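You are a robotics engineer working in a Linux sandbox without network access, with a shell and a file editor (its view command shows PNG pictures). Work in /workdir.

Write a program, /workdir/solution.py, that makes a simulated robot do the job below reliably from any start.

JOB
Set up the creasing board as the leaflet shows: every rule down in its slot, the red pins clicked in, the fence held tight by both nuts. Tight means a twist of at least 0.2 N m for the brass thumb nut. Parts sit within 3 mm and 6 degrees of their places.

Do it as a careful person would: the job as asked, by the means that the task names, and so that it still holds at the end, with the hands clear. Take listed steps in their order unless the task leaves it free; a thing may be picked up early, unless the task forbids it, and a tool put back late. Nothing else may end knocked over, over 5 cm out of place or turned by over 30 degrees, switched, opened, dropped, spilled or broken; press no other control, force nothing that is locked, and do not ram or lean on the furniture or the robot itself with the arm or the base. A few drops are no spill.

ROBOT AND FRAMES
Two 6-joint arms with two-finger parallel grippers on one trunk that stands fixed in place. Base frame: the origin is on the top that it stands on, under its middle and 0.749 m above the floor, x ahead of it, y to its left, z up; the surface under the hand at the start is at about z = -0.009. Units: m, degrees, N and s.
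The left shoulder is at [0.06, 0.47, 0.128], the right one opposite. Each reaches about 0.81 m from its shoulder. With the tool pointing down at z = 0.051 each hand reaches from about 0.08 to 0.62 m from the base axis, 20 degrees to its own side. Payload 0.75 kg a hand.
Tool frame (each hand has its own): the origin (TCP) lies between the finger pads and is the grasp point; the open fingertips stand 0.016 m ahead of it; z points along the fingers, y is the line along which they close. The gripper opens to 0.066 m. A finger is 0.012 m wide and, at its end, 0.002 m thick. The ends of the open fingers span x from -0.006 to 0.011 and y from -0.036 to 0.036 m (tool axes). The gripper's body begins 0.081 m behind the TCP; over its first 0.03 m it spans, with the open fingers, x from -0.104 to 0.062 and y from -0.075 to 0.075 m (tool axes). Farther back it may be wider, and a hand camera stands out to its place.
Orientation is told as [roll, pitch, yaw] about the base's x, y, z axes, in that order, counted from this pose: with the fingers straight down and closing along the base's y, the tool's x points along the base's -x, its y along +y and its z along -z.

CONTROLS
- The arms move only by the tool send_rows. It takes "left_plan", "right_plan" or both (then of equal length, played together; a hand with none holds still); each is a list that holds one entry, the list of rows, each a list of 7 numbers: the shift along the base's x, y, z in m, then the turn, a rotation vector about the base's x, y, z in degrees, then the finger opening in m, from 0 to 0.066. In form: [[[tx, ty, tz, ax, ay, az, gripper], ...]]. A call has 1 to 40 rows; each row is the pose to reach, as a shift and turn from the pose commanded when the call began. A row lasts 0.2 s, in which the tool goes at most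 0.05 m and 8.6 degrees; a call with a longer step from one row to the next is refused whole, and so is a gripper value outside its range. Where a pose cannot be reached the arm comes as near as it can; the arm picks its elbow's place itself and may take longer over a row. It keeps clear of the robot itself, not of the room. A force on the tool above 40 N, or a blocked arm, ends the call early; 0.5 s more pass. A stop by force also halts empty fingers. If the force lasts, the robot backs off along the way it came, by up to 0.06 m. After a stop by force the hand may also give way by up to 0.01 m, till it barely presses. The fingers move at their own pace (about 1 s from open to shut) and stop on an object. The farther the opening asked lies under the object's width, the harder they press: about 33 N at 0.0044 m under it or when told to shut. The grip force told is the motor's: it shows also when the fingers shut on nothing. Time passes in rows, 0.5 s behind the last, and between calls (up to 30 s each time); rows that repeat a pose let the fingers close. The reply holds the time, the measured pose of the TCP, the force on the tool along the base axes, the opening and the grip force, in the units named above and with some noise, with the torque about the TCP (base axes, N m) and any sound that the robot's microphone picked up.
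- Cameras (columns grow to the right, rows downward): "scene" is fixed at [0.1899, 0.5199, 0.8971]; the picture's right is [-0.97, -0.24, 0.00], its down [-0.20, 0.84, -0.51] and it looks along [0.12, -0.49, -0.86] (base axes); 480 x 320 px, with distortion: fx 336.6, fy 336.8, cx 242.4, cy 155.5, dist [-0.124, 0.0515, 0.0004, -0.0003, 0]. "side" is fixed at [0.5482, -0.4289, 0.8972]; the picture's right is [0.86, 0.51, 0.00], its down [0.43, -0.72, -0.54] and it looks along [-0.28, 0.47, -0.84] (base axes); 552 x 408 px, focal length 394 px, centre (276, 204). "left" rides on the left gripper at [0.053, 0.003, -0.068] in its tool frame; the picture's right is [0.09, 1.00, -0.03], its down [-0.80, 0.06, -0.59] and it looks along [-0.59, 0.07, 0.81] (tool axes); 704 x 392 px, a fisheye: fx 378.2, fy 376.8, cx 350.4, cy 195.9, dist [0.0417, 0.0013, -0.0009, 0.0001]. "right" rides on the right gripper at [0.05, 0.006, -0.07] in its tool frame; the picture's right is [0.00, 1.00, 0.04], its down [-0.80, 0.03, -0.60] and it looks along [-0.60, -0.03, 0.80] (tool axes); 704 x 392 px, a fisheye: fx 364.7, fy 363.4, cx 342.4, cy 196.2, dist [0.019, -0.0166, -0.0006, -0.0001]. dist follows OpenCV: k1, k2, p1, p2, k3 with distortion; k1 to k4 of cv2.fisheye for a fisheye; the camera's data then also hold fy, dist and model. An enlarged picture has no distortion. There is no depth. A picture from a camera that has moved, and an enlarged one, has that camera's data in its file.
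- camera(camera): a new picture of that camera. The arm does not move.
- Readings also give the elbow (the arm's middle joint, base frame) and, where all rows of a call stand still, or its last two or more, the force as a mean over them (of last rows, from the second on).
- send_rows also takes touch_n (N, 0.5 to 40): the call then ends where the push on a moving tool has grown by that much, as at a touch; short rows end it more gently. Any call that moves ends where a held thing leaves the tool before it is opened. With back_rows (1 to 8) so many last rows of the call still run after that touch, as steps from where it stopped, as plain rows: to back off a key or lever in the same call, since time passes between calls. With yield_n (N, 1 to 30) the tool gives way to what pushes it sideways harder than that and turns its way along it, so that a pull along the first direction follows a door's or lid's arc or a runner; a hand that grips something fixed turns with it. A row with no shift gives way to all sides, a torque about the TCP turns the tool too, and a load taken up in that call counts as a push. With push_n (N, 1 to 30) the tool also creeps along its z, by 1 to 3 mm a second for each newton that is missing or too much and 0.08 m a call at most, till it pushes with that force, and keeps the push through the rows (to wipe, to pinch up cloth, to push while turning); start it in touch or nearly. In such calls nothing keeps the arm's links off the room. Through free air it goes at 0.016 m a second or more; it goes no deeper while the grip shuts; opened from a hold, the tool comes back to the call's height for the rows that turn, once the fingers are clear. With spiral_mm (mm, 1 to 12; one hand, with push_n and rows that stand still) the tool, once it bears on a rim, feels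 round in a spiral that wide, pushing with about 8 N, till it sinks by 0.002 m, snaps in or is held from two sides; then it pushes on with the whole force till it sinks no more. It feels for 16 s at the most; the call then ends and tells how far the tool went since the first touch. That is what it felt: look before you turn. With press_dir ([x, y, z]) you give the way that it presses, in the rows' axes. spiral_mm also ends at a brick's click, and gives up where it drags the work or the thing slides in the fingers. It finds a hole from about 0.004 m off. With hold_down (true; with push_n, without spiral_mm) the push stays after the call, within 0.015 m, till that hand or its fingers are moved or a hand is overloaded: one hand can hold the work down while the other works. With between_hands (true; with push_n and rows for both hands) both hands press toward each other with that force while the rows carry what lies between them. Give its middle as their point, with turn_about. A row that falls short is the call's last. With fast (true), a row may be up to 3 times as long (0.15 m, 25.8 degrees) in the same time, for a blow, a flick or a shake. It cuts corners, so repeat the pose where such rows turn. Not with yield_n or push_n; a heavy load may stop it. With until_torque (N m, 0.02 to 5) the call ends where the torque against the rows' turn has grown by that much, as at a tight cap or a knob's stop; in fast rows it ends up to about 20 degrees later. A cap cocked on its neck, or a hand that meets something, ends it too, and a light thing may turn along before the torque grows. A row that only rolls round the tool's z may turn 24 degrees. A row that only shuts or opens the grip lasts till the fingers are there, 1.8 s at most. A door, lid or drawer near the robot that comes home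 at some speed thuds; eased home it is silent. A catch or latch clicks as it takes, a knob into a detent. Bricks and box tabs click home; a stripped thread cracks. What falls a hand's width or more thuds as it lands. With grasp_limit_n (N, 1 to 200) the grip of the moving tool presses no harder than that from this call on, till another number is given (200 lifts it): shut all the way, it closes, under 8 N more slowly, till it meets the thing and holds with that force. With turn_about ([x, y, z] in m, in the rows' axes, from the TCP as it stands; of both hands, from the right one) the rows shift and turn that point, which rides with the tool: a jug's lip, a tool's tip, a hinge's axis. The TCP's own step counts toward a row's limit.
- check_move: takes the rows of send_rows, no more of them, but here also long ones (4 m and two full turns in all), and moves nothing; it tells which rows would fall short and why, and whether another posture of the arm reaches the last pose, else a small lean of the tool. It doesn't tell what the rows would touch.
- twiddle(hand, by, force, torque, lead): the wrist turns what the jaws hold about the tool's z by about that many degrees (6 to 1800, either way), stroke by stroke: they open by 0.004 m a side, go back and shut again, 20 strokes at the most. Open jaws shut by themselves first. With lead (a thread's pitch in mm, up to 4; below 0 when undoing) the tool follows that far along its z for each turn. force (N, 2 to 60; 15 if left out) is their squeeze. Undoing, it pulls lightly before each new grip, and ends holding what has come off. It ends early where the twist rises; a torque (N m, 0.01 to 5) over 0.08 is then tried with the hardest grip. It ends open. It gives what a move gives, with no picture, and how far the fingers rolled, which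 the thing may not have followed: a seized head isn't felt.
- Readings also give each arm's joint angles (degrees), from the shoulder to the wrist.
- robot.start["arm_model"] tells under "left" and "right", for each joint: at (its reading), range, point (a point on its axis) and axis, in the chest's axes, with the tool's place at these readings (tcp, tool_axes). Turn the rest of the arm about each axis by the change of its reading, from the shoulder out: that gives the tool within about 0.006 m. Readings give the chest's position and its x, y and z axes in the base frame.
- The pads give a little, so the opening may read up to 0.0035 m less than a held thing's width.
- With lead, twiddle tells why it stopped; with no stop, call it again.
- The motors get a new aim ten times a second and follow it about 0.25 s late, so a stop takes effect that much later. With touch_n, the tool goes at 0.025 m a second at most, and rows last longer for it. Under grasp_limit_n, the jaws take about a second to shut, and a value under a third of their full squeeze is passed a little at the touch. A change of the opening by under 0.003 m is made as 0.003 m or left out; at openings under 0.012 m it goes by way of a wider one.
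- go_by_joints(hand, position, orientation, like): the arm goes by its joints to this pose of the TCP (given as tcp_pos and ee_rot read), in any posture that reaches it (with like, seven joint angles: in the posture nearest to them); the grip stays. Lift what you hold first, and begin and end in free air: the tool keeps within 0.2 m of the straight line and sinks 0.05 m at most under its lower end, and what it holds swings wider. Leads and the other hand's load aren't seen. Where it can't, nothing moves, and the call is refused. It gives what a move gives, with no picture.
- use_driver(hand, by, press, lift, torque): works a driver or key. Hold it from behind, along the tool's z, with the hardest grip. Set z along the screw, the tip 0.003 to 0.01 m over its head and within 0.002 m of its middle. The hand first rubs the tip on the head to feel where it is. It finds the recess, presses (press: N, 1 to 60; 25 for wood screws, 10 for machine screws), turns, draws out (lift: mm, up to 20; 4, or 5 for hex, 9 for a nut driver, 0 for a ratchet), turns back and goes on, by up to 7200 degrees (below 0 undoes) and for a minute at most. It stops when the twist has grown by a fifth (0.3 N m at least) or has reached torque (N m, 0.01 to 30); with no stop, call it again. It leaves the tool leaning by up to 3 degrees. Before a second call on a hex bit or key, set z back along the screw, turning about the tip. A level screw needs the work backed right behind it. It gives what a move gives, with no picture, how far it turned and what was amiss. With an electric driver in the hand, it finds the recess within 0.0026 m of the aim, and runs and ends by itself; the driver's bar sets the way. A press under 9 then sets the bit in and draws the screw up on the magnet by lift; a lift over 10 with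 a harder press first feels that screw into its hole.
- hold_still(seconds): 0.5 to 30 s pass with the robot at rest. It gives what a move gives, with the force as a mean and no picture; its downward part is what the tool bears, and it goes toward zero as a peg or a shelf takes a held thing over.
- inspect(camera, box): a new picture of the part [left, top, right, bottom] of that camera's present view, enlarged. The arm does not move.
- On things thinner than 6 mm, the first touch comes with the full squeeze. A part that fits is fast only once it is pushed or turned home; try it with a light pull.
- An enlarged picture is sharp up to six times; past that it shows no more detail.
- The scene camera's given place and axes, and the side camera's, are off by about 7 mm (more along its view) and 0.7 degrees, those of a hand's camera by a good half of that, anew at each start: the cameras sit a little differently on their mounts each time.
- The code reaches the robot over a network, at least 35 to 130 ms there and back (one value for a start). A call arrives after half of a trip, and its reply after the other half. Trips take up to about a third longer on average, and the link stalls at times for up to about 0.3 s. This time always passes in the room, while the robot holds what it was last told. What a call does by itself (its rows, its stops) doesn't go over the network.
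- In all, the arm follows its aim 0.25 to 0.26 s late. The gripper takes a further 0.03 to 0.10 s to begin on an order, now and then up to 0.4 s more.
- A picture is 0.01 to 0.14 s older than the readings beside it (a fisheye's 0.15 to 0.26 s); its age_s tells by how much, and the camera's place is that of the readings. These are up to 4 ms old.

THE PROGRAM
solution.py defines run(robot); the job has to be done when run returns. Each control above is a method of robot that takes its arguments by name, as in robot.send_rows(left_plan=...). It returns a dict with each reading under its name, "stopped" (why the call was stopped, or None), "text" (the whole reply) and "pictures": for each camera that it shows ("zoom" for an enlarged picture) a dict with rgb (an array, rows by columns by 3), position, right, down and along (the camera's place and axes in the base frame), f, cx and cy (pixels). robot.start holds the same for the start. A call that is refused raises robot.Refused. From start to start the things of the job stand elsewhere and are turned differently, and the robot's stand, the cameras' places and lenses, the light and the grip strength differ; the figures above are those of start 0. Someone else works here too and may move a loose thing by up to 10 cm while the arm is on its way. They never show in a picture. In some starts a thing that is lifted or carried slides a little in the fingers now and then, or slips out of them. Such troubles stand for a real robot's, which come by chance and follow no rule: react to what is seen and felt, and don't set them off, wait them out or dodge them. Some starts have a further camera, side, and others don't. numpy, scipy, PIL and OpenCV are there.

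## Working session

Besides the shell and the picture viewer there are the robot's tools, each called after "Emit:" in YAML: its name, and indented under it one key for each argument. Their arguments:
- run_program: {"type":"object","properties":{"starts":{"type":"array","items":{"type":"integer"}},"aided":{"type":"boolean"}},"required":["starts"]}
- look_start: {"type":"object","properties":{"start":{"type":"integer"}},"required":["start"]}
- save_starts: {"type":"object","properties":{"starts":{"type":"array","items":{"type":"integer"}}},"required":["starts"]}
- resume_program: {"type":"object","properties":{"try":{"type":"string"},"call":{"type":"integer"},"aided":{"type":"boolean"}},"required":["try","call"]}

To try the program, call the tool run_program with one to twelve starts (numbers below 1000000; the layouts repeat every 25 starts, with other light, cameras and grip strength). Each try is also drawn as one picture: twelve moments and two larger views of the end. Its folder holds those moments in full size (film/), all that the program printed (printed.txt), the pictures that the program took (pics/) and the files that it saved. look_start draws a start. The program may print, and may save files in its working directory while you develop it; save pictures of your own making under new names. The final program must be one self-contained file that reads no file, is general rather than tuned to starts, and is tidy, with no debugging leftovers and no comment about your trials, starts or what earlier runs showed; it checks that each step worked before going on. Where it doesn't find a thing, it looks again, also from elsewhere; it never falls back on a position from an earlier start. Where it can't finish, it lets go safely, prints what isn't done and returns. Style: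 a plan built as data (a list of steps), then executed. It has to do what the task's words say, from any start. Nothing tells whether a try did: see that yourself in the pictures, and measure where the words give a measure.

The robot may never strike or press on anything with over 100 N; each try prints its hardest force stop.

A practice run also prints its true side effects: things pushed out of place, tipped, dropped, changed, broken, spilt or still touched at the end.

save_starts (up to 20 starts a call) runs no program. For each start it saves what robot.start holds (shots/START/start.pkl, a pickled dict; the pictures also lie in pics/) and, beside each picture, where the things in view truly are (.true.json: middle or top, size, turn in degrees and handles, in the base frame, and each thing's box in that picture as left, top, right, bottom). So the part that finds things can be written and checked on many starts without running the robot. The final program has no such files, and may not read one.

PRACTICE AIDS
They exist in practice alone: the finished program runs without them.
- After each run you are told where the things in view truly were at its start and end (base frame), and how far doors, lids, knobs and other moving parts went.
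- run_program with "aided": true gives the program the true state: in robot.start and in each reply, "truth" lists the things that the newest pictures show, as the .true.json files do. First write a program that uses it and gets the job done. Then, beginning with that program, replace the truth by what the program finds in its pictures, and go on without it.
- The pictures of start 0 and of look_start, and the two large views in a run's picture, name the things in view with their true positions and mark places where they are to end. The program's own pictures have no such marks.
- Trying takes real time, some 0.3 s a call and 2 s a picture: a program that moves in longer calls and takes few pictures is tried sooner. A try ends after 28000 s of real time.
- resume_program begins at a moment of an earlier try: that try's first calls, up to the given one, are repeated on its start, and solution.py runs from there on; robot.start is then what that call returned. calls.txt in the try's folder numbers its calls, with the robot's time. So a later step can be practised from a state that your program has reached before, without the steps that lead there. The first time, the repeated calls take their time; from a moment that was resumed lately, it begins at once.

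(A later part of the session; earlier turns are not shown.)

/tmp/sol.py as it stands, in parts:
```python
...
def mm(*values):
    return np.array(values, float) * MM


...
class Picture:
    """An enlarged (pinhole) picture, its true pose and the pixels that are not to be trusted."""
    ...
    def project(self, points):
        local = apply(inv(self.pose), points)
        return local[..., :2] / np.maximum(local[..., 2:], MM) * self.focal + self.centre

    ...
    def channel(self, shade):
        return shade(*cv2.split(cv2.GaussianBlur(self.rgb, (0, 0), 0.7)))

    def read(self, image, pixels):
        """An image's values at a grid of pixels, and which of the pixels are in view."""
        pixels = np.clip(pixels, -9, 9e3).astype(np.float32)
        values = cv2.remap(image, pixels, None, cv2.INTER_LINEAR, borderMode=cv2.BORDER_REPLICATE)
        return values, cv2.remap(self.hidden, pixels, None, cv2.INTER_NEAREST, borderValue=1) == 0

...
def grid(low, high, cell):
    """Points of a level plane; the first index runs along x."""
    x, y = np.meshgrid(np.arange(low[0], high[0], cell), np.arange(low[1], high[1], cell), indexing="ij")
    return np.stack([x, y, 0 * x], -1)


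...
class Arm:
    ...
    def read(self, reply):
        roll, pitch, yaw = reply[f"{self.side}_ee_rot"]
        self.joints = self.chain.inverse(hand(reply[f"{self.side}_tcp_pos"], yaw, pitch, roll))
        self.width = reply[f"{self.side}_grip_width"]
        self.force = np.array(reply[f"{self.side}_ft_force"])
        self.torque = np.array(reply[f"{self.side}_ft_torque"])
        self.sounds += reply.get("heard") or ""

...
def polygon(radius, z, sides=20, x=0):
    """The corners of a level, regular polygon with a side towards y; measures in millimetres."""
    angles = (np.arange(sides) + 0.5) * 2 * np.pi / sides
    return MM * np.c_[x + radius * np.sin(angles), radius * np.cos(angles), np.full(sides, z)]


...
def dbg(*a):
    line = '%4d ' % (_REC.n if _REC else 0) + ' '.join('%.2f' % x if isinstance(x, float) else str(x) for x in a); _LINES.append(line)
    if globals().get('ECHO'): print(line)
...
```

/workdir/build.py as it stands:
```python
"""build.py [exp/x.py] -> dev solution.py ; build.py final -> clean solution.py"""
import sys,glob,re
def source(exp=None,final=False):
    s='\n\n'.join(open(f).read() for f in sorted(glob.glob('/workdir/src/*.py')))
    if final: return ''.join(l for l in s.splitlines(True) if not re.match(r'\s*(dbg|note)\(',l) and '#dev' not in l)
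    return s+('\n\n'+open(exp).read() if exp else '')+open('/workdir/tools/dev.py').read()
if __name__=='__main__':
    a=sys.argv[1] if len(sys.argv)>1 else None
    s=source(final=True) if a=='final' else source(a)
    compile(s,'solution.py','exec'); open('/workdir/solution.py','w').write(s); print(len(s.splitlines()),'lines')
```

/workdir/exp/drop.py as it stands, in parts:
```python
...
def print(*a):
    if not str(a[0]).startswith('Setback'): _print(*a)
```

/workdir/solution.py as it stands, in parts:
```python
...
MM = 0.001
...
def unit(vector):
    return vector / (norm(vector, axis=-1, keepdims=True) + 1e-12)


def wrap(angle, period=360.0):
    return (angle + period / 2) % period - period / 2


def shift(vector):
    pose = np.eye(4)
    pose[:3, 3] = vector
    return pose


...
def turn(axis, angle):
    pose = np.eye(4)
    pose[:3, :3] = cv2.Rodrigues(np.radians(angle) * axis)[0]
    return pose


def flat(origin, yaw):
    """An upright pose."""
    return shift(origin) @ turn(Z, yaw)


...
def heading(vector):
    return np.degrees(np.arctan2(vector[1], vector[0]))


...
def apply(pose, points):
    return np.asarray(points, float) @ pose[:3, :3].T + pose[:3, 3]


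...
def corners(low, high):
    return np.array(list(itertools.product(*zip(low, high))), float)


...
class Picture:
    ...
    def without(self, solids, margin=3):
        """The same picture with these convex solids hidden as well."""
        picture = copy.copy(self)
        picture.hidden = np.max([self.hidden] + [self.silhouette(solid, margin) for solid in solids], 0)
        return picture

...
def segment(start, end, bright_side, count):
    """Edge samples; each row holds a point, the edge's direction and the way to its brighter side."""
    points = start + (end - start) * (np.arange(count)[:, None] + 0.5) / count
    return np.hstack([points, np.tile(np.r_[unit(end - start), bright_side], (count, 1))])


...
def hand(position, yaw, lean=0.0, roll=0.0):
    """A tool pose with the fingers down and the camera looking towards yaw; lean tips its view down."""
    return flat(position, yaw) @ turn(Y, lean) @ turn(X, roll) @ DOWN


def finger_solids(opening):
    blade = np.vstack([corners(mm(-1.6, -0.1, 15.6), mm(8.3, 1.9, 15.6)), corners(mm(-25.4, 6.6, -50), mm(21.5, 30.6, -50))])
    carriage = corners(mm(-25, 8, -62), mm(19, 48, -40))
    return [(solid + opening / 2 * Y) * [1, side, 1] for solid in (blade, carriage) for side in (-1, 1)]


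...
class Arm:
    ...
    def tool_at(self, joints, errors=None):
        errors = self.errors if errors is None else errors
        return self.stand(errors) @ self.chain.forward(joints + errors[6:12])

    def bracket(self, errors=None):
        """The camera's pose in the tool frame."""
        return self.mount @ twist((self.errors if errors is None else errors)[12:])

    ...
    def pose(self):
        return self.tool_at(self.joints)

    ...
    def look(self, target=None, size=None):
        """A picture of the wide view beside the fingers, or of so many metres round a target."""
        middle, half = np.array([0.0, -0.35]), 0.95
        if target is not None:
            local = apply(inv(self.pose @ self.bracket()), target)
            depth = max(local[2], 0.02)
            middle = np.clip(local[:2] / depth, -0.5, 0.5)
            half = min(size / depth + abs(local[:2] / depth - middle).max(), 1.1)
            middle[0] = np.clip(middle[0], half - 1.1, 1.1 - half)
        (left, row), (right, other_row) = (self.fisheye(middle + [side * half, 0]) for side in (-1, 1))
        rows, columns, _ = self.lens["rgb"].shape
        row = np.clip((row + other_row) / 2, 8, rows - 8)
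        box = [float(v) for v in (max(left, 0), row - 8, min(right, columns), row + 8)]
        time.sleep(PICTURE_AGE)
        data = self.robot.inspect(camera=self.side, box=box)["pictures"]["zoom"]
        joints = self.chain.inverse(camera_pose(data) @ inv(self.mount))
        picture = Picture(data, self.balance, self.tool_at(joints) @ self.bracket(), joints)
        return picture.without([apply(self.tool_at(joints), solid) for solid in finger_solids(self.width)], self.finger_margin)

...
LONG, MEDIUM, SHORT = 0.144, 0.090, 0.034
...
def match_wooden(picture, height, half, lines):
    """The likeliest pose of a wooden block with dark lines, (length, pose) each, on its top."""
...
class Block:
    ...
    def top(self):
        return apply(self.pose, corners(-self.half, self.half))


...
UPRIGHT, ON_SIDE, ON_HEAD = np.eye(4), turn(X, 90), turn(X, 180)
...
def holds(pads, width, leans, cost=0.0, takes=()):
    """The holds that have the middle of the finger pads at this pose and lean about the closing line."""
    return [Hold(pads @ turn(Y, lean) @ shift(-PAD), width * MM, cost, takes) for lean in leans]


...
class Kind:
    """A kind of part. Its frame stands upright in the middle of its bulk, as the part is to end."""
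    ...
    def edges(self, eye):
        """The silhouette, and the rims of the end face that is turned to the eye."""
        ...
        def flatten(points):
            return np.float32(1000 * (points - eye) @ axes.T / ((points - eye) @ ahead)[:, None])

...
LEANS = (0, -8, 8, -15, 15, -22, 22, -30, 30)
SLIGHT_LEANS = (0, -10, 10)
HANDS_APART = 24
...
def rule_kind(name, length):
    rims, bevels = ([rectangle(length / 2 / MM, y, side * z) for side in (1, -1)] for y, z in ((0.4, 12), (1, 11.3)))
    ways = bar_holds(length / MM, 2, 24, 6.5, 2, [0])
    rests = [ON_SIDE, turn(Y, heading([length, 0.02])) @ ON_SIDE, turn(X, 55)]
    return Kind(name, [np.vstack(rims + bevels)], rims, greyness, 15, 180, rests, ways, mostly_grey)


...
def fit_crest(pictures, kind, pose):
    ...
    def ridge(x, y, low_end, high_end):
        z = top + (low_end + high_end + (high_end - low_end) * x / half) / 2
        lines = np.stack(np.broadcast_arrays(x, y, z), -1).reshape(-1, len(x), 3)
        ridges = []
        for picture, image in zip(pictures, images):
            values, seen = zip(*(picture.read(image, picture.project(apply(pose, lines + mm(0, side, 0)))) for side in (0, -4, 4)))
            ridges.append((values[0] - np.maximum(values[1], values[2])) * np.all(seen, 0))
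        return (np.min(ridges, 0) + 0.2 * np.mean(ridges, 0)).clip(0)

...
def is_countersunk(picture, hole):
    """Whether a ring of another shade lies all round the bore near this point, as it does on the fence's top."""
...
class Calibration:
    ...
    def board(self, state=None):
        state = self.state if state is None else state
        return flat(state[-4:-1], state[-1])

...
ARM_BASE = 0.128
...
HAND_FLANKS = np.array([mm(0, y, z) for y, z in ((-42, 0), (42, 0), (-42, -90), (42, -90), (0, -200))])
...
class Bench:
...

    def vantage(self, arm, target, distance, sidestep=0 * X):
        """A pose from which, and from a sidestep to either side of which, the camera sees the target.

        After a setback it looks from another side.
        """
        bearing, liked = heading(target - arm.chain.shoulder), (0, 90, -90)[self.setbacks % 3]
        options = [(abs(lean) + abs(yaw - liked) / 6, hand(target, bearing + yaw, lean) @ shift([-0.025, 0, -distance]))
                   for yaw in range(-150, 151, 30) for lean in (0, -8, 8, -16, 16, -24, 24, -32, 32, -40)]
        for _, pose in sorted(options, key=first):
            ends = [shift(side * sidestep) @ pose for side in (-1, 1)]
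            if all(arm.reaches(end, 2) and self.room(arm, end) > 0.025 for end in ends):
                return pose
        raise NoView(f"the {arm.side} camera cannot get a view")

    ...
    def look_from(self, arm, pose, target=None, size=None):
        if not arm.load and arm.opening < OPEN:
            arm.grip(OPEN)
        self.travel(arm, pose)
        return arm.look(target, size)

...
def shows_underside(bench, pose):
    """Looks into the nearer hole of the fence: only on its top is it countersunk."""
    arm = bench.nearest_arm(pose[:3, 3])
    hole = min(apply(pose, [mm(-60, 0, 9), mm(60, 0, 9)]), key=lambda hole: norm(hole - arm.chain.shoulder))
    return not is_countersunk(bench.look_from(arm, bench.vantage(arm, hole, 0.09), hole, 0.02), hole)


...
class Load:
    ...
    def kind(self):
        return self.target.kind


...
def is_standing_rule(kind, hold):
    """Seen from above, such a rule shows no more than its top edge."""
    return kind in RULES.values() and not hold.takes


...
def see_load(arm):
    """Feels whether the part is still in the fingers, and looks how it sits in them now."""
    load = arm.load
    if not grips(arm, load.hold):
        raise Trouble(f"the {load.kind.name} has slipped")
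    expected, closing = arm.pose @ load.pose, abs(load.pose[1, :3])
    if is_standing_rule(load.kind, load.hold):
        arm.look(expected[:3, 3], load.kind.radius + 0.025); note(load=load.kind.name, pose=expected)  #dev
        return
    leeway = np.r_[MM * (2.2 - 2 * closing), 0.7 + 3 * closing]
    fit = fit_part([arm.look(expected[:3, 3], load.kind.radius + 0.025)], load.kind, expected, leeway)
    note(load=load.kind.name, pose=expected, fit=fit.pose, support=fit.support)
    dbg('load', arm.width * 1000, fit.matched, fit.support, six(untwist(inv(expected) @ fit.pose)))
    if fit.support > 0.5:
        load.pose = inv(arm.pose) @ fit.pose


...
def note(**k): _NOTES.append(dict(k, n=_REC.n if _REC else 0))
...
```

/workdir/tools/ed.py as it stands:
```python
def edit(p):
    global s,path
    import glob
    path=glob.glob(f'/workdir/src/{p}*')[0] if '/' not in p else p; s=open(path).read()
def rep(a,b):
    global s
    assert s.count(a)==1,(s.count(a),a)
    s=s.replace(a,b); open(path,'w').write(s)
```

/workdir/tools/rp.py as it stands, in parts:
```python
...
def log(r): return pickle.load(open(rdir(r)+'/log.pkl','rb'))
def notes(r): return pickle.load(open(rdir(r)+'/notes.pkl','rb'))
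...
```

View /workdir/v/a.png

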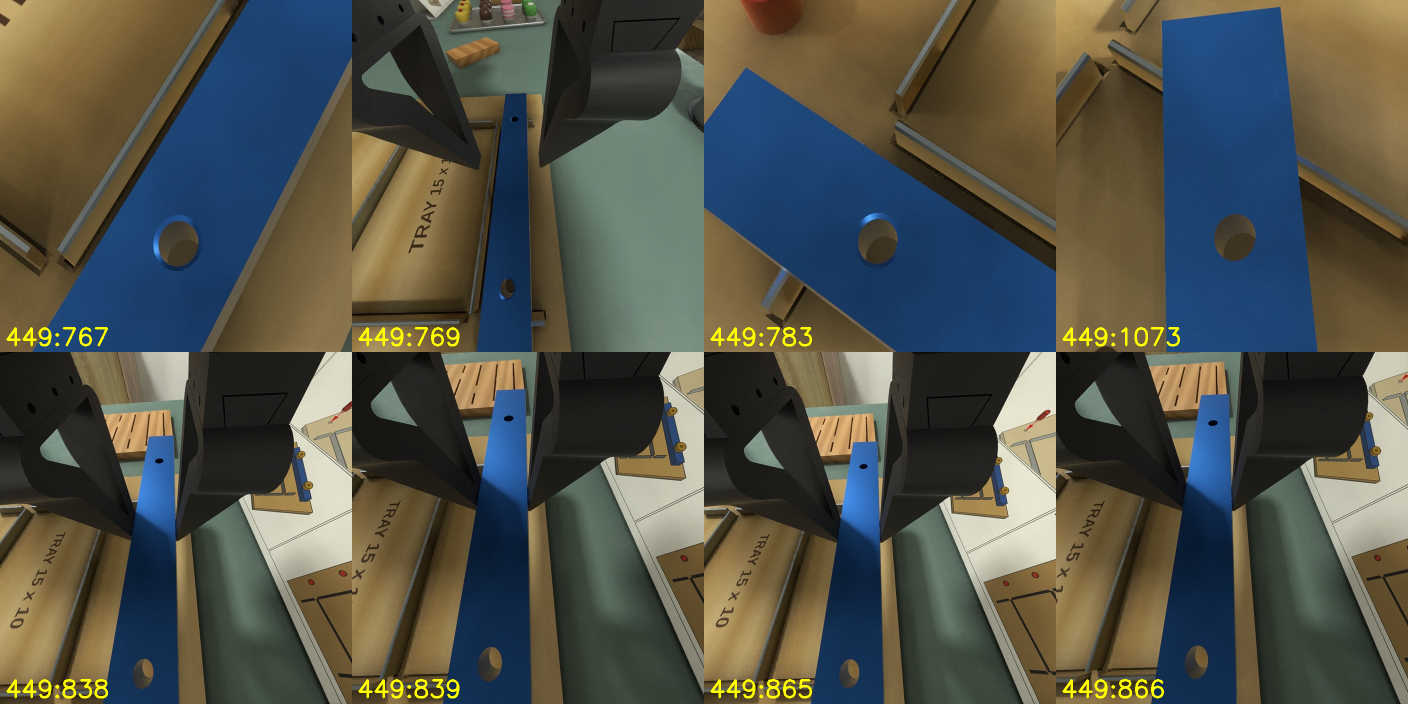

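```bash
cd /workdir/tools && cat _c.py | head -40; cat > _k2.py <<'E'
from rp import *
for d in sorted(glob.glob('/workdir/runs/046*')+glob.glob('/workdir/runs/049*')+glob.glob('/workdir/runs/050*')):
    try: N=notes(d)
    except: continue
    L=log(d); B=None; out=[]
    txt=open(d+'/dbg.txt').read().splitlines()
    ins={int(l.split()[0]):l.split()[-1] for l in txt if 'INSERT fence' in l}
    for n in N:
        if 'board' in n: B=n['board']
        if n.get('load')=='fence':
            T=L[n['n']][2].get('truth') or []
            f=[t for t in T if 'fence' in t['name']]; b=[t for t in T if t['name']=='creasing board']
            if not f or not b or not(f[0]['tilt']<10 or f[0]['tilt']>170): continue
            tr=np.array(f[0]['centre'])-np.array(b[0]['centre'])-[0,0,-0.0045]
            Rm=B[:3,:3]
            e=lambda P:np.round(Rm.T@(P[:3,3]-B[:3,3]-tr)*1000,1)
            nx=[v for k,v in ins.items() if k>n['n']]
            print(d[-3:],n['n'],'exp',e(n['pose']),'fit',e(n['fit']),round(n['support'],2),'->',nx[:1])
    log.cache_clear()
E
python3 _k2.py
```

```text
"""countersink pictures with truth -> /tmp/holes.pkl"""
import rp,re
from rp import *
out=[]
for d in sorted(glob.glob('/workdir/runs/04[126]_*')):
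    R=Run(d); lines=open(d+'/dbg.txt').read().splitlines()
    for i,l in enumerate(lines):
        if 'countersink' in l:
            n=int(l.split()[0]); s=[x for x in lines[:i] if 'stereo fence' in x][-1]; ns=int(s.split()[0])
            P=mm(*map(float,s.split('[')[2].split(']')[0].split()))
            T=[t for k in (n,ns,ns-2) for t in R.L[k][2].get('truth') or [] if 'fence' in t['name']]
            if not T: continue
            p=R.pic(n); pose=flat(P,T[0]['yaw'])
            holes=apply(pose,[mm(-60,0,9),mm(60,0,9)]); hole=min(holes,key=lambda h:norm(p.project(h)-352))
            dd=p.__dict__; dd['rgb']=u8(dd['rgb'])
            out.append(dict(tag=f'{d[-3:]}:{n}',tilt=T[0]['tilt'],p=dd,hole=hole,pose=pose,old=[float(v) for v in l.split()[2:4]],on=abs(P[2]-R.table-0.027)<0.003))
    log.cache_clear()
pickle.dump(out,open('/tmp/holes.pkl','wb'))
print(len(out))
def mk(d): p=Picture.__new__(Picture); p.__dict__=d; return p
sel=[o for o in out if o['tilt']>120]; sel+=sorted([o for o in out if o['tilt']<60 and o['on']],key=lambda o:o['old'][0])[:20-len(sel)]
ims=[cv2.putText(crop(mk(o['p']),o['hole'],0.013,230),o['tag']+' %d %d/%d'%(o['tilt'],*o['old']),(3,13),0,0.5,(255,255,0),1) for o in sel]
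mont(ims,5,'/workdir/v/a.png',1)
401 708 exp [-1.2 -0.5  2.8] fit [-1.3 -0.6 -1. ] 0.71 -> ['-0.88']
401 746 exp [ 2.3  1.2 -0.9] fit [ 2.   1.3 -0.7] 0.76 -> ['-0.34']
402 970 exp [ 0.8 -0.1  0.7] fit [ 0.7 -0.2  0.4] 0.89 -> ['17.70']
403 682 exp [-1.1 -0.7 -0.4] fit [-1.9 -1.  -0.8] 0.79 -> ['-0.31']
404 651 exp [ 2.2 -0.   0. ] fit [ 1.1 -0.4 -0.6] 0.74 -> ['-0.92']
404 696 exp [-1.2  1.  -0.6] fit [-0.1  1.  -1.1] 0.79 -> ['17.55']
404 716 exp [ 0.   0.7 -0.5] fit [-0.1  0.7 -0.1] 0.78 -> ['-0.15']
405 707 exp [-0.   0.2 -0.4] fit [-0.5  0.1  0. ] 0.87 -> ['27.07']
405 724 exp [-0.4 -0.1  0.4] fit [-0.6 -0.3  0.1] 0.87 -> ['0.86']
406 696 exp [-0.7 -0.1 -0.8] fit [-0.7 -0.1 -0.4] 0.82 -> ['-0.43']
407 673 exp [-0.5  0.1 -0.3] fit [-0.2  0.1 -0.6] 0.85 -> ['-0.76']
407 713 exp [ 0.4  0.5 -0.9] fit [-0.1  0.5 -1.2] 0.76 -> ['-0.99']
408 657 exp [-1.9  0.8  2.5] fit [-1.4  0.4 -0.5] 0.8 -> ['-0.40']
409 759 exp [69.5  0.7  5.1] fit [67.5  0.7  5.6] 0.4 -> ['8.77']
409 895 exp [ 1.5 -0.2 -0.9] fit [-1.1 -0.3 -1.5] 0.76 -> ['0.04']
410 698 exp [ 0.6 -0.2 -0.9] fit [-0.2 -0.6 -1.1] 0.8 -> ['-0.88']
410 738 exp [-0.5  0.7 -1.5] fit [ 0.9  0.7 -0.8] 0.78 -> ['-0.19']
411 718 exp [-0.5  0.  -0.5] fit [-1.4  0.2 -1.1] 0.8 -> ['16.81']
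411 738 exp [-1.3 -0.2 -1.7] fit [-1.4 -0.1 -1.9] 0.75 -> ['-1.46']
437 672 exp [-0.2  0.5 -0.4] fit [ 0.2  0.5 -0.6] 0.81 -> ['-0.62']
438 721 exp [-1.   0.2 -0. ] fit [-1.1  0.1 -0.3] 0.84 -> ['17.68']
438 741 exp [-0.9  0.1 -0.7] fit [-1.   0.3 -0.4] 0.81 -> ['-0.20']
440 748 exp [ 0.6 -0.8 -0.3] fit [-0.1 -1.  -1.1] 0.8 -> ['-1.26']
441 710 exp [-0.3  0.   0.3] fit [0.9 0.  0.2] 0.83 -> ['-0.08']
441 754 exp [0.5 0.1 0.1] fit [0.8 0.3 0.6] 0.79 -> ['-0.03']
442 857 exp [0.8 0.9 3.5] fit [1.5 1.1 0.4] 0.8 -> ['18.37']
442 875 exp [ 1.5  0.2 -0.2] fit [ 1.5  0.1 -0.1] 0.79 -> ['26.62']
442 890 exp [1.6 0.4 0.3] fit [1.6 0.5 0.3] 0.81 -> ['26.95']
442 905 exp [ 1.7  0.6 -0.2] fit [1.7 0.5 0.1] 0.81 -> ['18.38']
442 923 exp [ 1.7  0.7 -0.1] fit [ 2.   0.5 -0.3] 0.8 -> ['27.13']
442 937 exp [ 1.7  0.3 -0.5] fit [1.1 0.3 0.2] 0.81 -> ['0.70']
443 660 exp [0.8 0.5 1. ] fit [-0.5  0.4 -1.2] 0.79 -> ['-2.65']
443 710 exp [-0.   0.2 -1.5] fit [-0.5  0.3 -1.3] 0.79 -> ['-0.59']
444 696 exp [ 0.5  0.2 -0.2] fit [ 0.5  0.2 -0.7] 0.76 -> ['-0.55']
445 691 exp [0.5 0.3 0.5] fit [1.2 0.3 0.5] 0.8 -> ['-0.36']
445 735 exp [0.4 0.7 0.8] fit [-0.   0.5  0.7] 0.84 -> ['0.10']
446 740 exp [ 0.8  0.7 -0.2] fit [0.8 1.1 0.1] 0.77 -> ['0.11']
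446 783 exp [-1.6  0.8 -0.3] fit [-0.7  1.  -0.4] 0.75 -> ['26.55']
446 802 exp [-1.6  0.7  0.2] fit [-2.6  0.6  0.5] 0.79 -> ['-0.36']
447 727 exp [-0.1 -0.   0.6] fit [ 0.8 -0.   0.2] 0.88 -> ['-0.87']
447 772 exp [-0.1  0.1 -0. ] fit [-0.2 -0.1  0. ] 0.79 -> ['-0.66']
448 799 exp [ 1.   0.6 -1. ] fit [ 0.8  0.5 -1.6] 0.81 -> ['-0.67']
449 740 exp [ 1.1 -0.4  3.2] fit [-0.5 -0.4 -1. ] 0.75 -> ['-1.06']
449 838 exp [-1.2  0.5 -1. ] fit [-0.9  0.4 -0.7] 0.59 -> ['25.11']
449 850 exp [-1.6 -1.2 -1.6] fit [-2.7 -0.9 -1.1] 0.55 -> ['30.49']
449 865 exp [-2.1 -0.1  3.5] fit [-1.9 -0.4 -0.5] 0.76 -> ['25.30']
449 882 exp [-1.8 -0.2 -0.6] fit [-2.  -0.1 -0.5] 0.76 -> ['26.92']
449 899 exp [-1.8 -0.8 -1.5] fit [-2.3 -0.8 -1.3] 0.74 -> ['25.52']
449 917 exp [-2.4 -0.3 -0.5] fit [-2.4 -0.6 -0.9] 0.77 -> ['26.61']
449 933 exp [-2.4 -0.1 -1.2] fit [-2.2 -0.1 -1.5] 0.77 -> ['26.01']
449 951 exp [-2.7 -0.8 -0.9] fit [-2.2 -1.  -0.4] 0.77 -> ['26.66']
449 969 exp [-1.3 -0.9 -0.4] fit [-1.6 -0.6 -0.4] 0.71 -> ['26.73']
449 988 exp [-1.9 -1.  -0.2] fit [-2.1 -0.7  0. ] 0.72 -> ['27.00']
449 1003 exp [-2.1 -0.1 -0.4] fit [-2.6 -0.3 -0.6] 0.76 -> ['17.28']
449 1025 exp [-2.8 -0.2 -0.9] fit [-2.2 -0.1 -0.8] 0.74 -> ['27.14']
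449 1130 exp [ 0.9  0.1 -0.3] fit [-0.3 -0.1 -0.9] 0.68 -> ['21.06']
449 1152 exp [-0.7 -0.6  2.1] fit [-1.  -0.4 -1.2] 0.73 -> ['-0.35']
450 755 exp [ 0.1 -0.  -0.3] fit [ 0.6  0.1 -0.9] 0.83 -> ['0.60']
451 801 exp [ 0.1 -0.2 -0. ] fit [ 1.  -0.2 -0.2] 0.87 -> ['16.82']
451 821 exp [ 1.4 -0.1 -1.5] fit [ 1.4 -0.2 -0.8] 0.86 -> ['17.57']
451 841 exp [ 1.8 -0.  -0.8] fit [ 1.6  0.  -0.9] 0.86 -> ['17.50']
451 862 exp [ 1.7 -0.3 -0.6] fit [ 1.8 -0.4 -0.3] 0.84 -> ['26.34']
451 880 exp [ 1.   0.  -0.8] fit [ 1.   0.1 -0.7] 0.84 -> ['0.02']
452 796 exp [ 1.  -0.5  3.6] fit [ 1.  -0.3  0.4] 0.86 -> ['-0.36']
453 875 exp [-0.8 -0.3  0.3] fit [-1.  -0.8 -0.1] 0.84 -> ['18.95']
453 898 exp [-0.8 -1.   1.2] fit [-3.2 -0.5 -0.5] 0.79 -> ['25.85']
453 918 exp [-3.7 -1.1 -0.6] fit [-2.8 -1.5 -0.1] 0.82 -> ['2.47']
454 645 exp [2.4 0.4 2.6] fit [ 2.6  0.2 -0.6] 0.71 -> ['-0.80']
454 688 exp [-0.7  0.2 -1.1] fit [-0.3  0.1 -1.5] 0.8 -> ['-0.95']
455 704 exp [ 0.3 -0.6  0.7] fit [-0.8 -0.6 -0.5] 0.87 -> ['26.51']
455 722 exp [-1.1  0.2  0.3] fit [-1.2  0.2  0.4] 0.87 -> ['17.62']
455 743 exp [-1.5  0.3  0.1] fit [-1.6  0.3  0.1] 0.86 -> ['-0.61']
456 673 exp [ 0.3  0.2 -0. ] fit [ 0.4  0.2 -0.1] 0.81 -> ['-0.94']
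456 719 exp [-0.5  0.4 -0.9] fit [-0.7  0.2 -0.9] 0.8 -> ['-0.50']
457 771 exp [-0.9  0.1  0.5] fit [-0.2 -0.1 -0.6] 0.71 -> ['-1.72']
457 810 exp [ 0.9  0.7 -0.5] fit [ 0.5  0.5 -0.6] 0.72 -> ['-0.58']
458 708 exp [-0.8 -0.2 -1.1] fit [-0.3 -0.2 -1. ] 0.77 -> ['17.22']
458 728 exp [-0.4 -0.1 -0.9] fit [-0.4 -0.2 -1.4] 0.76 -> ['16.95']
458 749 exp [ 0.   0.5 -1.1] fit [ 0.9  0.4 -1.5] 0.72 -> ['16.12']
458 770 exp [ 1.1  0.1 -1.8] fit [ 0.2  0.1 -1.6] 0.73 -> ['-1.19']
459 664 exp [2.  0.1 2.7] fit [ 1.3 -0.3 -0.1] 0.88 -> ['17.92']
459 685 exp [ 0.3 -0.5 -0.5] fit [ 1.3 -0.3 -0.7] 0.88 -> ['-0.64']
```

```bash
cd /workdir/tools && sed -i "s#04\[126\]_\*#04[1269]_*')+glob.glob('/workdir/runs/050_*#; s#    R=Run(d); lines#    if '049_start448' in d: continue\n    R=Run(d); lines#" _c.py && python3 _c.py 2>&1 | tail -3 && cat > _k3.py <<'E'
from rp import *
import rp
out=pickle.load(open('/tmp/holes.pkl','rb'))
def mk(d): p=Picture.__new__(Picture); p.__dict__=dict(d,rgb=np.float32(d['rgb'])); return p
def meas(picture,hole,q):
    middles = hole + grid(mm(-1.2, -1.2), mm(1.3, 1.3), 0.0002).reshape(-1, 1, 3)
    image = cv2.blur(picture.channel(any_colour), (3, 3))
    inner, outer = (picture.read(image, picture.project(middles + polygon(radius, 0, 60)))[0] for radius in (4.15, 4.8))
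    return np.percentile(norm(inner - outer, axis=2), q, axis=1).max(-1)
Q=[20,35,45,55,65]
V=np.array([meas(mk(o['p']),o['hole'],Q) for o in out]); t=np.array([o['tilt'] for o in out])
for i,q in enumerate(Q):
    print(q,'top',np.sort(V[t<60,i])[:10].round(1),'under',np.sort(V[t>120,i]).round(1))
print([o['tag'] for o in out if o['tilt']>120])
E
python3 _k3.py
```

```text
106
20 top [ 2.   3.7  4.8  8.1  8.8  9.1  9.9 10.1 10.4 10.4] under [1.3 1.8 3.1 3.4]
35 top [ 3.8  8.8 12.5 17.9 18.9 19.  19.6 20.  20.5 22. ] under [1.9 5.3 5.4 6.3]
45 top [13.4 15.4 20.2 20.7 25.  26.5 27.7 28.5 28.5 28.6] under [ 2.4 12.5 17.3 19.9]
55 top [22.1 25.1 25.4 29.3 30.7 31.7 32.4 34.  34.6 35. ] under [ 3.2 56.8 57.  63.3]
65 top [37.5 41.7 41.8 42.1 44.  44.8 45.3 45.7 46.2 46.2] under [10.2 65.4 71.6 98.4]
['203:1056', '221:1906', '409:935', '449:1073']
```

```bash
cd /workdir/tools && python3 - <<'E'
from ed import *
edit('60')
rep('''    def vantage(self, arm, target, distance, sidestep=0 * X):
        """A pose from which, and from a sidestep to either side of which, the camera sees the target.

        After a setback it looks from another side.
        """
        bearing, liked = heading(target - arm.chain.shoulder), (0, 90, -90)[self.setbacks % 3]''','''    def vantage(self, arm, target, distance, sidestep=0 * X, looks=0):
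        """A pose from which, and from a sidestep to either side of which, the camera sees the target.

        After a setback, or after other looks at the same target, it looks from another side.
        """
        bearing, liked = heading(target - arm.chain.shoulder), (0, 90, -90)[(self.setbacks + looks) % 3]''')
rep('''    """Looks into the nearer hole of the fence: only on its top is it countersunk."""''','''    """Looks into the nearer hole of the fence, twice if need be: only on its top is it countersunk."""''')
rep('''    return not is_countersunk(bench.look_from(arm, bench.vantage(arm, hole, 0.09), hole, 0.02), hole)''','''    views = (bench.vantage(arm, hole, 0.09, looks=looks) for looks in range(2))
    return not any(is_countersunk(bench.look_from(arm, view, hole, 0.02), hole) for view in views)''')
edit('70')
rep('''    expected, closing = arm.pose @ load.pose, abs(load.pose[1, :3])
    if is_standing_rule(load.kind, load.hold):
        arm.look(expected[:3, 3], load.kind.radius + 0.025); note(load=load.kind.name, pose=expected)  #dev
        return
''','''    if is_standing_rule(load.kind, load.hold):
        return
    expected, closing = arm.pose @ load.pose, abs(load.pose[1, :3])
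''')
E
cd /workdir; grep -n "#dev" src/*.py; python3 build.py final; python3 - <<'E'
import ast,re,collections
s=open('/workdir/solution.py').read(); t=ast.parse(s)
names=collections.Counter(re.findall(r'[A-Za-z_]\w*',s))
for n in ast.walk(t):
    if isinstance(n,(ast.FunctionDef,ast.ClassDef)) and names[n.name]<2 and not n.name.startswith('__'): print('unused def',n.name)
    if isinstance(n,ast.FunctionDef):
        st={x.id for x in ast.walk(n) if isinstance(x,ast.Name) and isinstance(x.ctx,ast.Store)}|{a.arg for a in n.args.args}
        ld={x.id for x in ast.walk(n) if isinstance(x,ast.Name) and isinstance(x.ctx,ast.Load)}
        if st-ld-{'_','self'}: print('unused local',n.name,st-ld-{'_','self'})
loads={x.id for x in ast.walk(t) if isinstance(x,ast.Name) and isinstance(x.ctx,ast.Load)}
attrl={x.attr for x in ast.walk(t) if isinstance(x,ast.Attribute) and isinstance(x.ctx,ast.Load)}
for n in t.body:
    if isinstance(n,ast.Assign):
        for x in ast.walk(n):
            if isinstance(x,ast.Name) and isinstance(x.ctx,ast.Store) and x.id not in loads: print('unused const',x.id)
    if isinstance(n,(ast.Import,ast.ImportFrom)):
        for a in n.names:
            if (a.asname or a.name) not in loads: print('unused import',a.name)
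    if isinstance(n,ast.FunctionDef) and n.name not in loads: print('uncalled',n.name)
    if isinstance(n,ast.ClassDef):
        for m in n.body:
            if isinstance(m,ast.FunctionDef) and m.name not in attrl and not m.name.startswith('__'): print('uncalled method',m.name)
print('attrs never read',{x.attr for x in ast.walk(t) if isinstance(x,ast.Attribute) and isinstance(x.ctx,ast.Store)}-attrl)
print([ (i+1,len(l)) for i,l in enumerate(s.splitlines()) if len(l)>120])
print(re.findall(r'.*(?:dbg|note\(|six\(|_tb|open\(|pickle|truth).*',s))
E
```

```text
src/30_arm.py:168:        trail = []  #dev
src/30_arm.py:172:            trail.append(np.r_[six(miss), self.force, owed * 1000])  #dev
src/45_parts.py:242:    dbg('crest', kind.name, level, slide * 1000, line * 1000) if level > 3 else 0  #dev
src/70_handling.py:226:        dbg('slide', slide * 1000) if slide.any() else 0  #dev
src/70_handling.py:488:        dbg('   turn', angle, felt_twist(arm), arm.width * 1000) if snug else 0  #dev
src/90_plan.py:57:            dbg(_tb.format_exc()) if not isinstance(trouble, Trouble) else 0  #dev
2091 lines
unused def wrap
unused local woodiness {'green'}
unused local steeliness {'green'}
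unused local click_in {'pose'}
unused def run
uncalled wrap
uncalled run
attrs never read set()
[(397, 125), (482, 124), (578, 127), (715, 123), (778, 127), (795, 127), (827, 122), (836, 125), (842, 130), (847, 125), (893, 123), (924, 131), (940, 122), (1187, 139), (1229, 121), (1322, 129), (1399, 133), (1490, 126), (1548, 131), (1762, 135)]
[]
```

```bash
cd /workdir; awk 'length>120 && !/^ *(dbg|note)\(/ {print FILENAME":"FNR": "$0}' src/*.py
```

```text
src/30_arm.py:25:     blade = np.vstack([corners(mm(-1.6, -0.1, 15.6), mm(8.3, 1.9, 15.6)), corners(mm(-25.4, 6.6, -50), mm(21.5, 30.6, -50))])
src/30_arm.py:110:             rows = [[*difference(pose, poses[begin]).tolist(), float(self.opening)] for pose in poses[begin + 1:begin + 41]]
src/30_arm.py:211:         return picture.without([apply(self.tool_at(joints), solid) for solid in finger_solids(self.width)], self.finger_margin)
src/45_parts.py:18:     return np.vstack([segment(start, end, unit(loop.mean(0) - (start + end) / 2), int(np.sqrt(norm(end - start) / 0.0007)))
src/45_parts.py:81:         inside = [[cv2.pointPolygonTest(hull, point, True) for point in flatten(edges[:, :3])] for hull in map(flatten, loops)]
src/45_parts.py:98:         takes = [take for yaw in (0, 180) for take in holds(hand(mm(min(x - HANDS_APART, 0), 0, top_grip), yaw), width, LEANS)]
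src/45_parts.py:130:     end_to_end = [way for roll in (-90, 90) for way in holds(turn(Y, 90) @ hand(mm(5, 0, 0), roll), 30, SLIGHT_LEANS, 20)]
src/45_parts.py:139:     return Kind("thumb nut", [np.vstack(disc), np.vstack(boss)], rims, brassiness, 26, 30, [UPRIGHT, ON_HEAD, ON_SIDE], ways)
src/45_parts.py:145:     ways += holds(ON_HEAD @ hand(MM * Z, 0), 24, SLIGHT_LEANS, takes=[way for way in ways if way.takes and way.tool[0, 3] > 0.03])
src/45_parts.py:150: RULES = {LONG: rule_kind("long rule", LONG), MEDIUM: rule_kind("medium rule", MEDIUM), SHORT: rule_kind("short rule", SHORT)}
src/45_parts.py:196:         return np.mean([np.count_nonzero(mask & blob) / np.count_nonzero(mask | blob) for mask, blob in zip(masks, blobs)])
src/45_parts.py:228:             values, seen = zip(*(picture.read(image, picture.project(apply(pose, lines + mm(0, side, 0)))) for side in (0, -4, 4)))
src/45_parts.py:245:     return pose @ shift([slide, 0, top + ends.mean()]) @ turn(Y, heading([2 * half, ends[0] - ends[1]])) @ shift(-top * Z)
src/60_bench.py:80:         colours, seen = picture.read(cv2.blur(picture.rgb, (5, 5)), picture.project(grid((0.2, -0.5), (0.5, 0.6), 0.005) + self.table * Z))
src/60_bench.py:123:         base = norm((apply(pose, HAND_FLANKS) - arm.chain.shoulder)[:, :2], axis=1) - ARM_BASE + 0.09 * HAND_FLANKS[:, 2]
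src/60_bench.py:218:         guess = match_wooden(picture.without([] if block is self.board else [self.board.top()]), height, block.half, block.slots)
src/60_bench.py:296:     outlines, _ = cv2.findContours(cv2.morphologyEx(mask, cv2.MORPH_OPEN, np.ones((3, 3))), cv2.RETR_EXTERNAL, cv2.CHAIN_APPROX_NONE)
src/70_handling.py:4: FREE_SPOTS = [flat(mm(x, y, 0), yaw) for x, y, yaw in ((0, -20, 0), (0, 66, 0), (0, -98, 0), (-106, -20, 90), (106, -20, 90))]
src/70_handling.py:62:     finger = np.array([corners(mm(-4 - 0.36 * h, 0, 15.5 - h), mm(11 + 0.2 * h, 4 + 0.44 * h, 15.5 - h)) for h in (3, 12, 25, 45)])
src/70_handling.py:286:             poses = [(arm, pose @ shift(back * Z)) for arm, pose in ((giver, offer), (taker, part @ take.tool)) for back in (0, -0.07)]
```

```bash
cd /workdir/tools && python3 - <<'E'
from ed import *
edit('10')
rep('''def wrap(angle, period=360.0):
    return (angle + period / 2) % period - period / 2


''','')
edit('30')
rep('''corners(mm(-1.6, -0.1, 15.6), mm(8.3, 1.9, 15.6)), corners(mm(-25.4''','''corners(mm(-1.6, -0.1, 15.6), mm(8.3, 1.9, 15.6)),
                       corners(mm(-25.4''')
rep('''float(self.opening)] for pose in poses[begin + 1:begin + 41]]''','''float(self.opening)]
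                    for pose in poses[begin + 1:begin + 41]]''')
rep('''        picture = Picture(data, self.balance, self.tool_at(joints) @ self.bracket(), joints)
        return picture.without([apply(self.tool_at(joints), solid) for solid in finger_solids(self.width)], self.finger_margin)''','''        tool = self.tool_at(joints)
        picture = Picture(data, self.balance, tool @ self.bracket(), joints)
        return picture.without([apply(tool, solid) for solid in finger_solids(self.width)], self.finger_margin)''')
edit('45')
rep('''    return np.vstack([segment(start, end, unit(loop.mean(0) - (start + end) / 2), int(np.sqrt(norm(end - start) / 0.0007)))''','''    middle = loop.mean(0)
    return np.vstack([segment(start, end, unit(middle - (start + end) / 2), int(np.sqrt(norm(end - start) / 0.0007)))''')
rep('''for point in flatten(edges[:, :3])] for hull in map(flatten, loops)]''','''for point in flatten(edges[:, :3])]
                  for hull in map(flatten, loops)]''')
rep('''        takes = [take for yaw in (0, 180) for take in holds(hand(mm(min(x - HANDS_APART, 0), 0, top_grip), yaw), width, LEANS)]''','''        beside = mm(min(x - HANDS_APART, 0), 0, top_grip)
        takes = [take for yaw in (0, 180) for take in holds(hand(beside, yaw), width, LEANS)]''')
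rep('''    end_to_end = [way for roll in (-90, 90) for way in holds(''','''    end_to_end = [way for roll in (-90, 90)
                  for way in holds(''')
rep('''    return Kind("thumb nut", [np.vstack(disc), np.vstack(boss)], rims, brassiness, 26, 30, [UPRIGHT, ON_HEAD, ON_SIDE], ways)''','''    rests = [UPRIGHT, ON_HEAD, ON_SIDE]
    return Kind("thumb nut", [np.vstack(disc), np.vstack(boss)], rims, brassiness, 26, 30, rests, ways)''')
rep('''    ways += holds(ON_HEAD @ hand(MM * Z, 0), 24, SLIGHT_LEANS, takes=[way for way in ways if way.takes and way.tool[0, 3] > 0.03])''','''    from_side = [way for way in ways if way.takes and way.tool[0, 3] > 0.03]
    ways += holds(ON_HEAD @ hand(MM * Z, 0), 24, SLIGHT_LEANS, takes=from_side)''')
rep('''RULES = {LONG: rule_kind("long rule", LONG), MEDIUM: rule_kind("medium rule", MEDIUM), SHORT: rule_kind("short rule", SHORT)}''','''RULES = {length: rule_kind(f"{size} rule", length)
         for size, length in (("long", LONG), ("medium", MEDIUM), ("short", SHORT))}''')
rep('''np.count_nonzero(mask | blob) for mask, blob in zip(masks, blobs)])''','''np.count_nonzero(mask | blob)
                        for mask, blob in zip(masks, blobs)])''')
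rep('''        ridges = []
        for picture, image in zip(pictures, images):
            values, seen = zip(*(picture.read(image, picture.project(apply(pose, lines + mm(0, side, 0)))) for side in (0, -4, 4)))''','''        strips, ridges = [apply(pose, lines + mm(0, side, 0)) for side in (0, -4, 4)], []
        for picture, image in zip(pictures, images):
            values, seen = zip(*(picture.read(image, picture.project(strip)) for strip in strips))''')
rep('''    return pose @ shift([slide, 0, top + ends.mean()]) @ turn(Y, heading([2 * half, ends[0] - ends[1]])) @ shift(-top * Z)''','''    slope = heading([2 * half, ends[0] - ends[1]])
    return pose @ shift([slide, 0, top + ends.mean()]) @ turn(Y, slope) @ shift(-top * Z)''')
edit('60')
rep('''        colours, seen = picture.read(cv2.blur(picture.rgb, (5, 5)), picture.project(grid((0.2, -0.5), (0.5, 0.6), 0.005) + self.table * Z))''','''        points = grid((0.2, -0.5), (0.5, 0.6), 0.005) + self.table * Z
        colours, seen = picture.read(cv2.blur(picture.rgb, (5, 5)), picture.project(points))''')
rep('''        base = norm((apply(pose, HAND_FLANKS) - arm.chain.shoulder)[:, :2], axis=1) - ARM_BASE + 0.09 * HAND_FLANKS[:, 2]''','''        flanks = apply(pose, HAND_FLANKS) - arm.chain.shoulder
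        base = norm(flanks[:, :2], axis=1) - ARM_BASE + 0.09 * HAND_FLANKS[:, 2]''')
rep('''        guess = match_wooden(picture.without([] if block is self.board else [self.board.top()]), height, block.half, block.slots)''','''        others = [] if block is self.board else [self.board.top()]
        guess = match_wooden(picture.without(others), height, block.half, block.slots)''')
rep('''    outlines, _ = cv2.findContours(cv2.morphologyEx(mask, cv2.MORPH_OPEN, np.ones((3, 3))), cv2.RETR_EXTERNAL, cv2.CHAIN_APPROX_NONE)''','''    mask = cv2.morphologyEx(mask, cv2.MORPH_OPEN, np.ones((3, 3)))
    outlines, _ = cv2.findContours(mask, cv2.RETR_EXTERNAL, cv2.CHAIN_APPROX_NONE)''')
edit('70')
rep('''FREE_SPOTS = [flat(mm(x, y, 0), yaw) for x, y, yaw in''','''FREE_SPOTS = [flat(mm(x, y, 0), yaw)
              for x, y, yaw in''')
rep('''4 + 0.44 * h, 15.5 - h)) for h in (3, 12, 25, 45)])''','''4 + 0.44 * h, 15.5 - h))
                       for h in (3, 12, 25, 45)])''')
rep('''            poses = [(arm, pose @ shift(back * Z)) for arm, pose in ((giver''','''            poses = [(arm, pose @ shift(back * Z))
                     for arm, pose in ((giver''')
E
cd /workdir; python3 build.py final; awk 'length>120' solution.py; grep -n "^ *#" solution.py | grep -v -- "-----"; python3 -c "
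import solution; print([s.name for s in solution.PLAN])"; cat tools/dev.py
```

```text
2106 lines
984:# Hand poses counted along the way from the shoulder to the board: back, aside, height, yaw, lean, roll.
990:# Turns about its right and its down by which the camera of an arm that is not yet calibrated may be off.
1372:# The wide pictures are searched for a part's colour again and again, with these multiples of its least shade.
1501:# Where on the board a part can wait for the other hand or for a better hold; rules and pins lie there.
1915:# By so much the fingers are pressed apart when they ride up on the corners of a nut that no longer turns.
1917:# Torques about the tool's axis in N m, as read: the wrist's friction adds up to a tenth.
['the long rules down in their slots', 'the medium rules down in their slots', 'the short rules down in their slots', 'the red pins clicked in', 'the fence on its studs', 'both thumb nuts tight']


# ---- development recorder
import pickle as _pickle, traceback as _tb
class Rec:
    def __init__(s, robot):
        s.r = robot; s.Refused = robot.Refused; s.start = robot.start; s.n = 0; s.log = [('start', {}, robot.start)]
    def __getattr__(s, name):
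        def f(**k):
            s.n += 1
            try: r = getattr(s.r, name)(**k)
            except s.Refused as e:
                s.log.append((name, k, dict(refused=str(e)))); dbg('REFUSED', name, e); raise
            c = dict(r); c['pictures'] = {n: {a: b for a, b in p.items() if a != 'rgb'} for n, p in (r.get('pictures') or {}).items()}
            s.log.append((name, k, c))
            extra = {a: b for a, b in r.items() if a not in s.start and a != 'truth' and 'joints allow' not in a and 'mean force' not in a and 'stop' not in a and b is not None}
            if extra and name not in ('inspect', 'camera'): dbg('   !', str(extra)[:300])
            if r.get('stopped'): dbg('   STOP', r['stopped'])
            return r
        return f
_REC = None; _LINES = []; _NOTES = []
np.set_printoptions(precision=2, suppress=True, linewidth=200)
def dbg(*a):
    line = '%4d ' % (_REC.n if _REC else 0) + ' '.join('%.2f' % x if isinstance(x, float) else str(x) for x in a); _LINES.append(line)
    if globals().get('ECHO'): print(line)
def note(**k): _NOTES.append(dict(k, n=_REC.n if _REC else 0))
def six(v): return np.r_[v[:3] * 1000, v[3:]]
_run = globals().get('experiment') or run
def run(robot):
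    global _REC
    _REC = Rec(robot); t0 = time.process_time()
    try: _run(_REC)
    except Exception:
        dbg(_tb.format_exc()); print(_tb.format_exc()[-600:])
    finally:
        dbg('cpu', time.process_time() - t0)
        if not globals().get('ECHO'):
            _pickle.dump(_REC.log, open('log.pkl', 'wb')); _pickle.dump(_NOTES, open('notes.pkl', 'wb')); open('dbg.txt', 'w').write('\n'.join(_LINES) + '\n')
```

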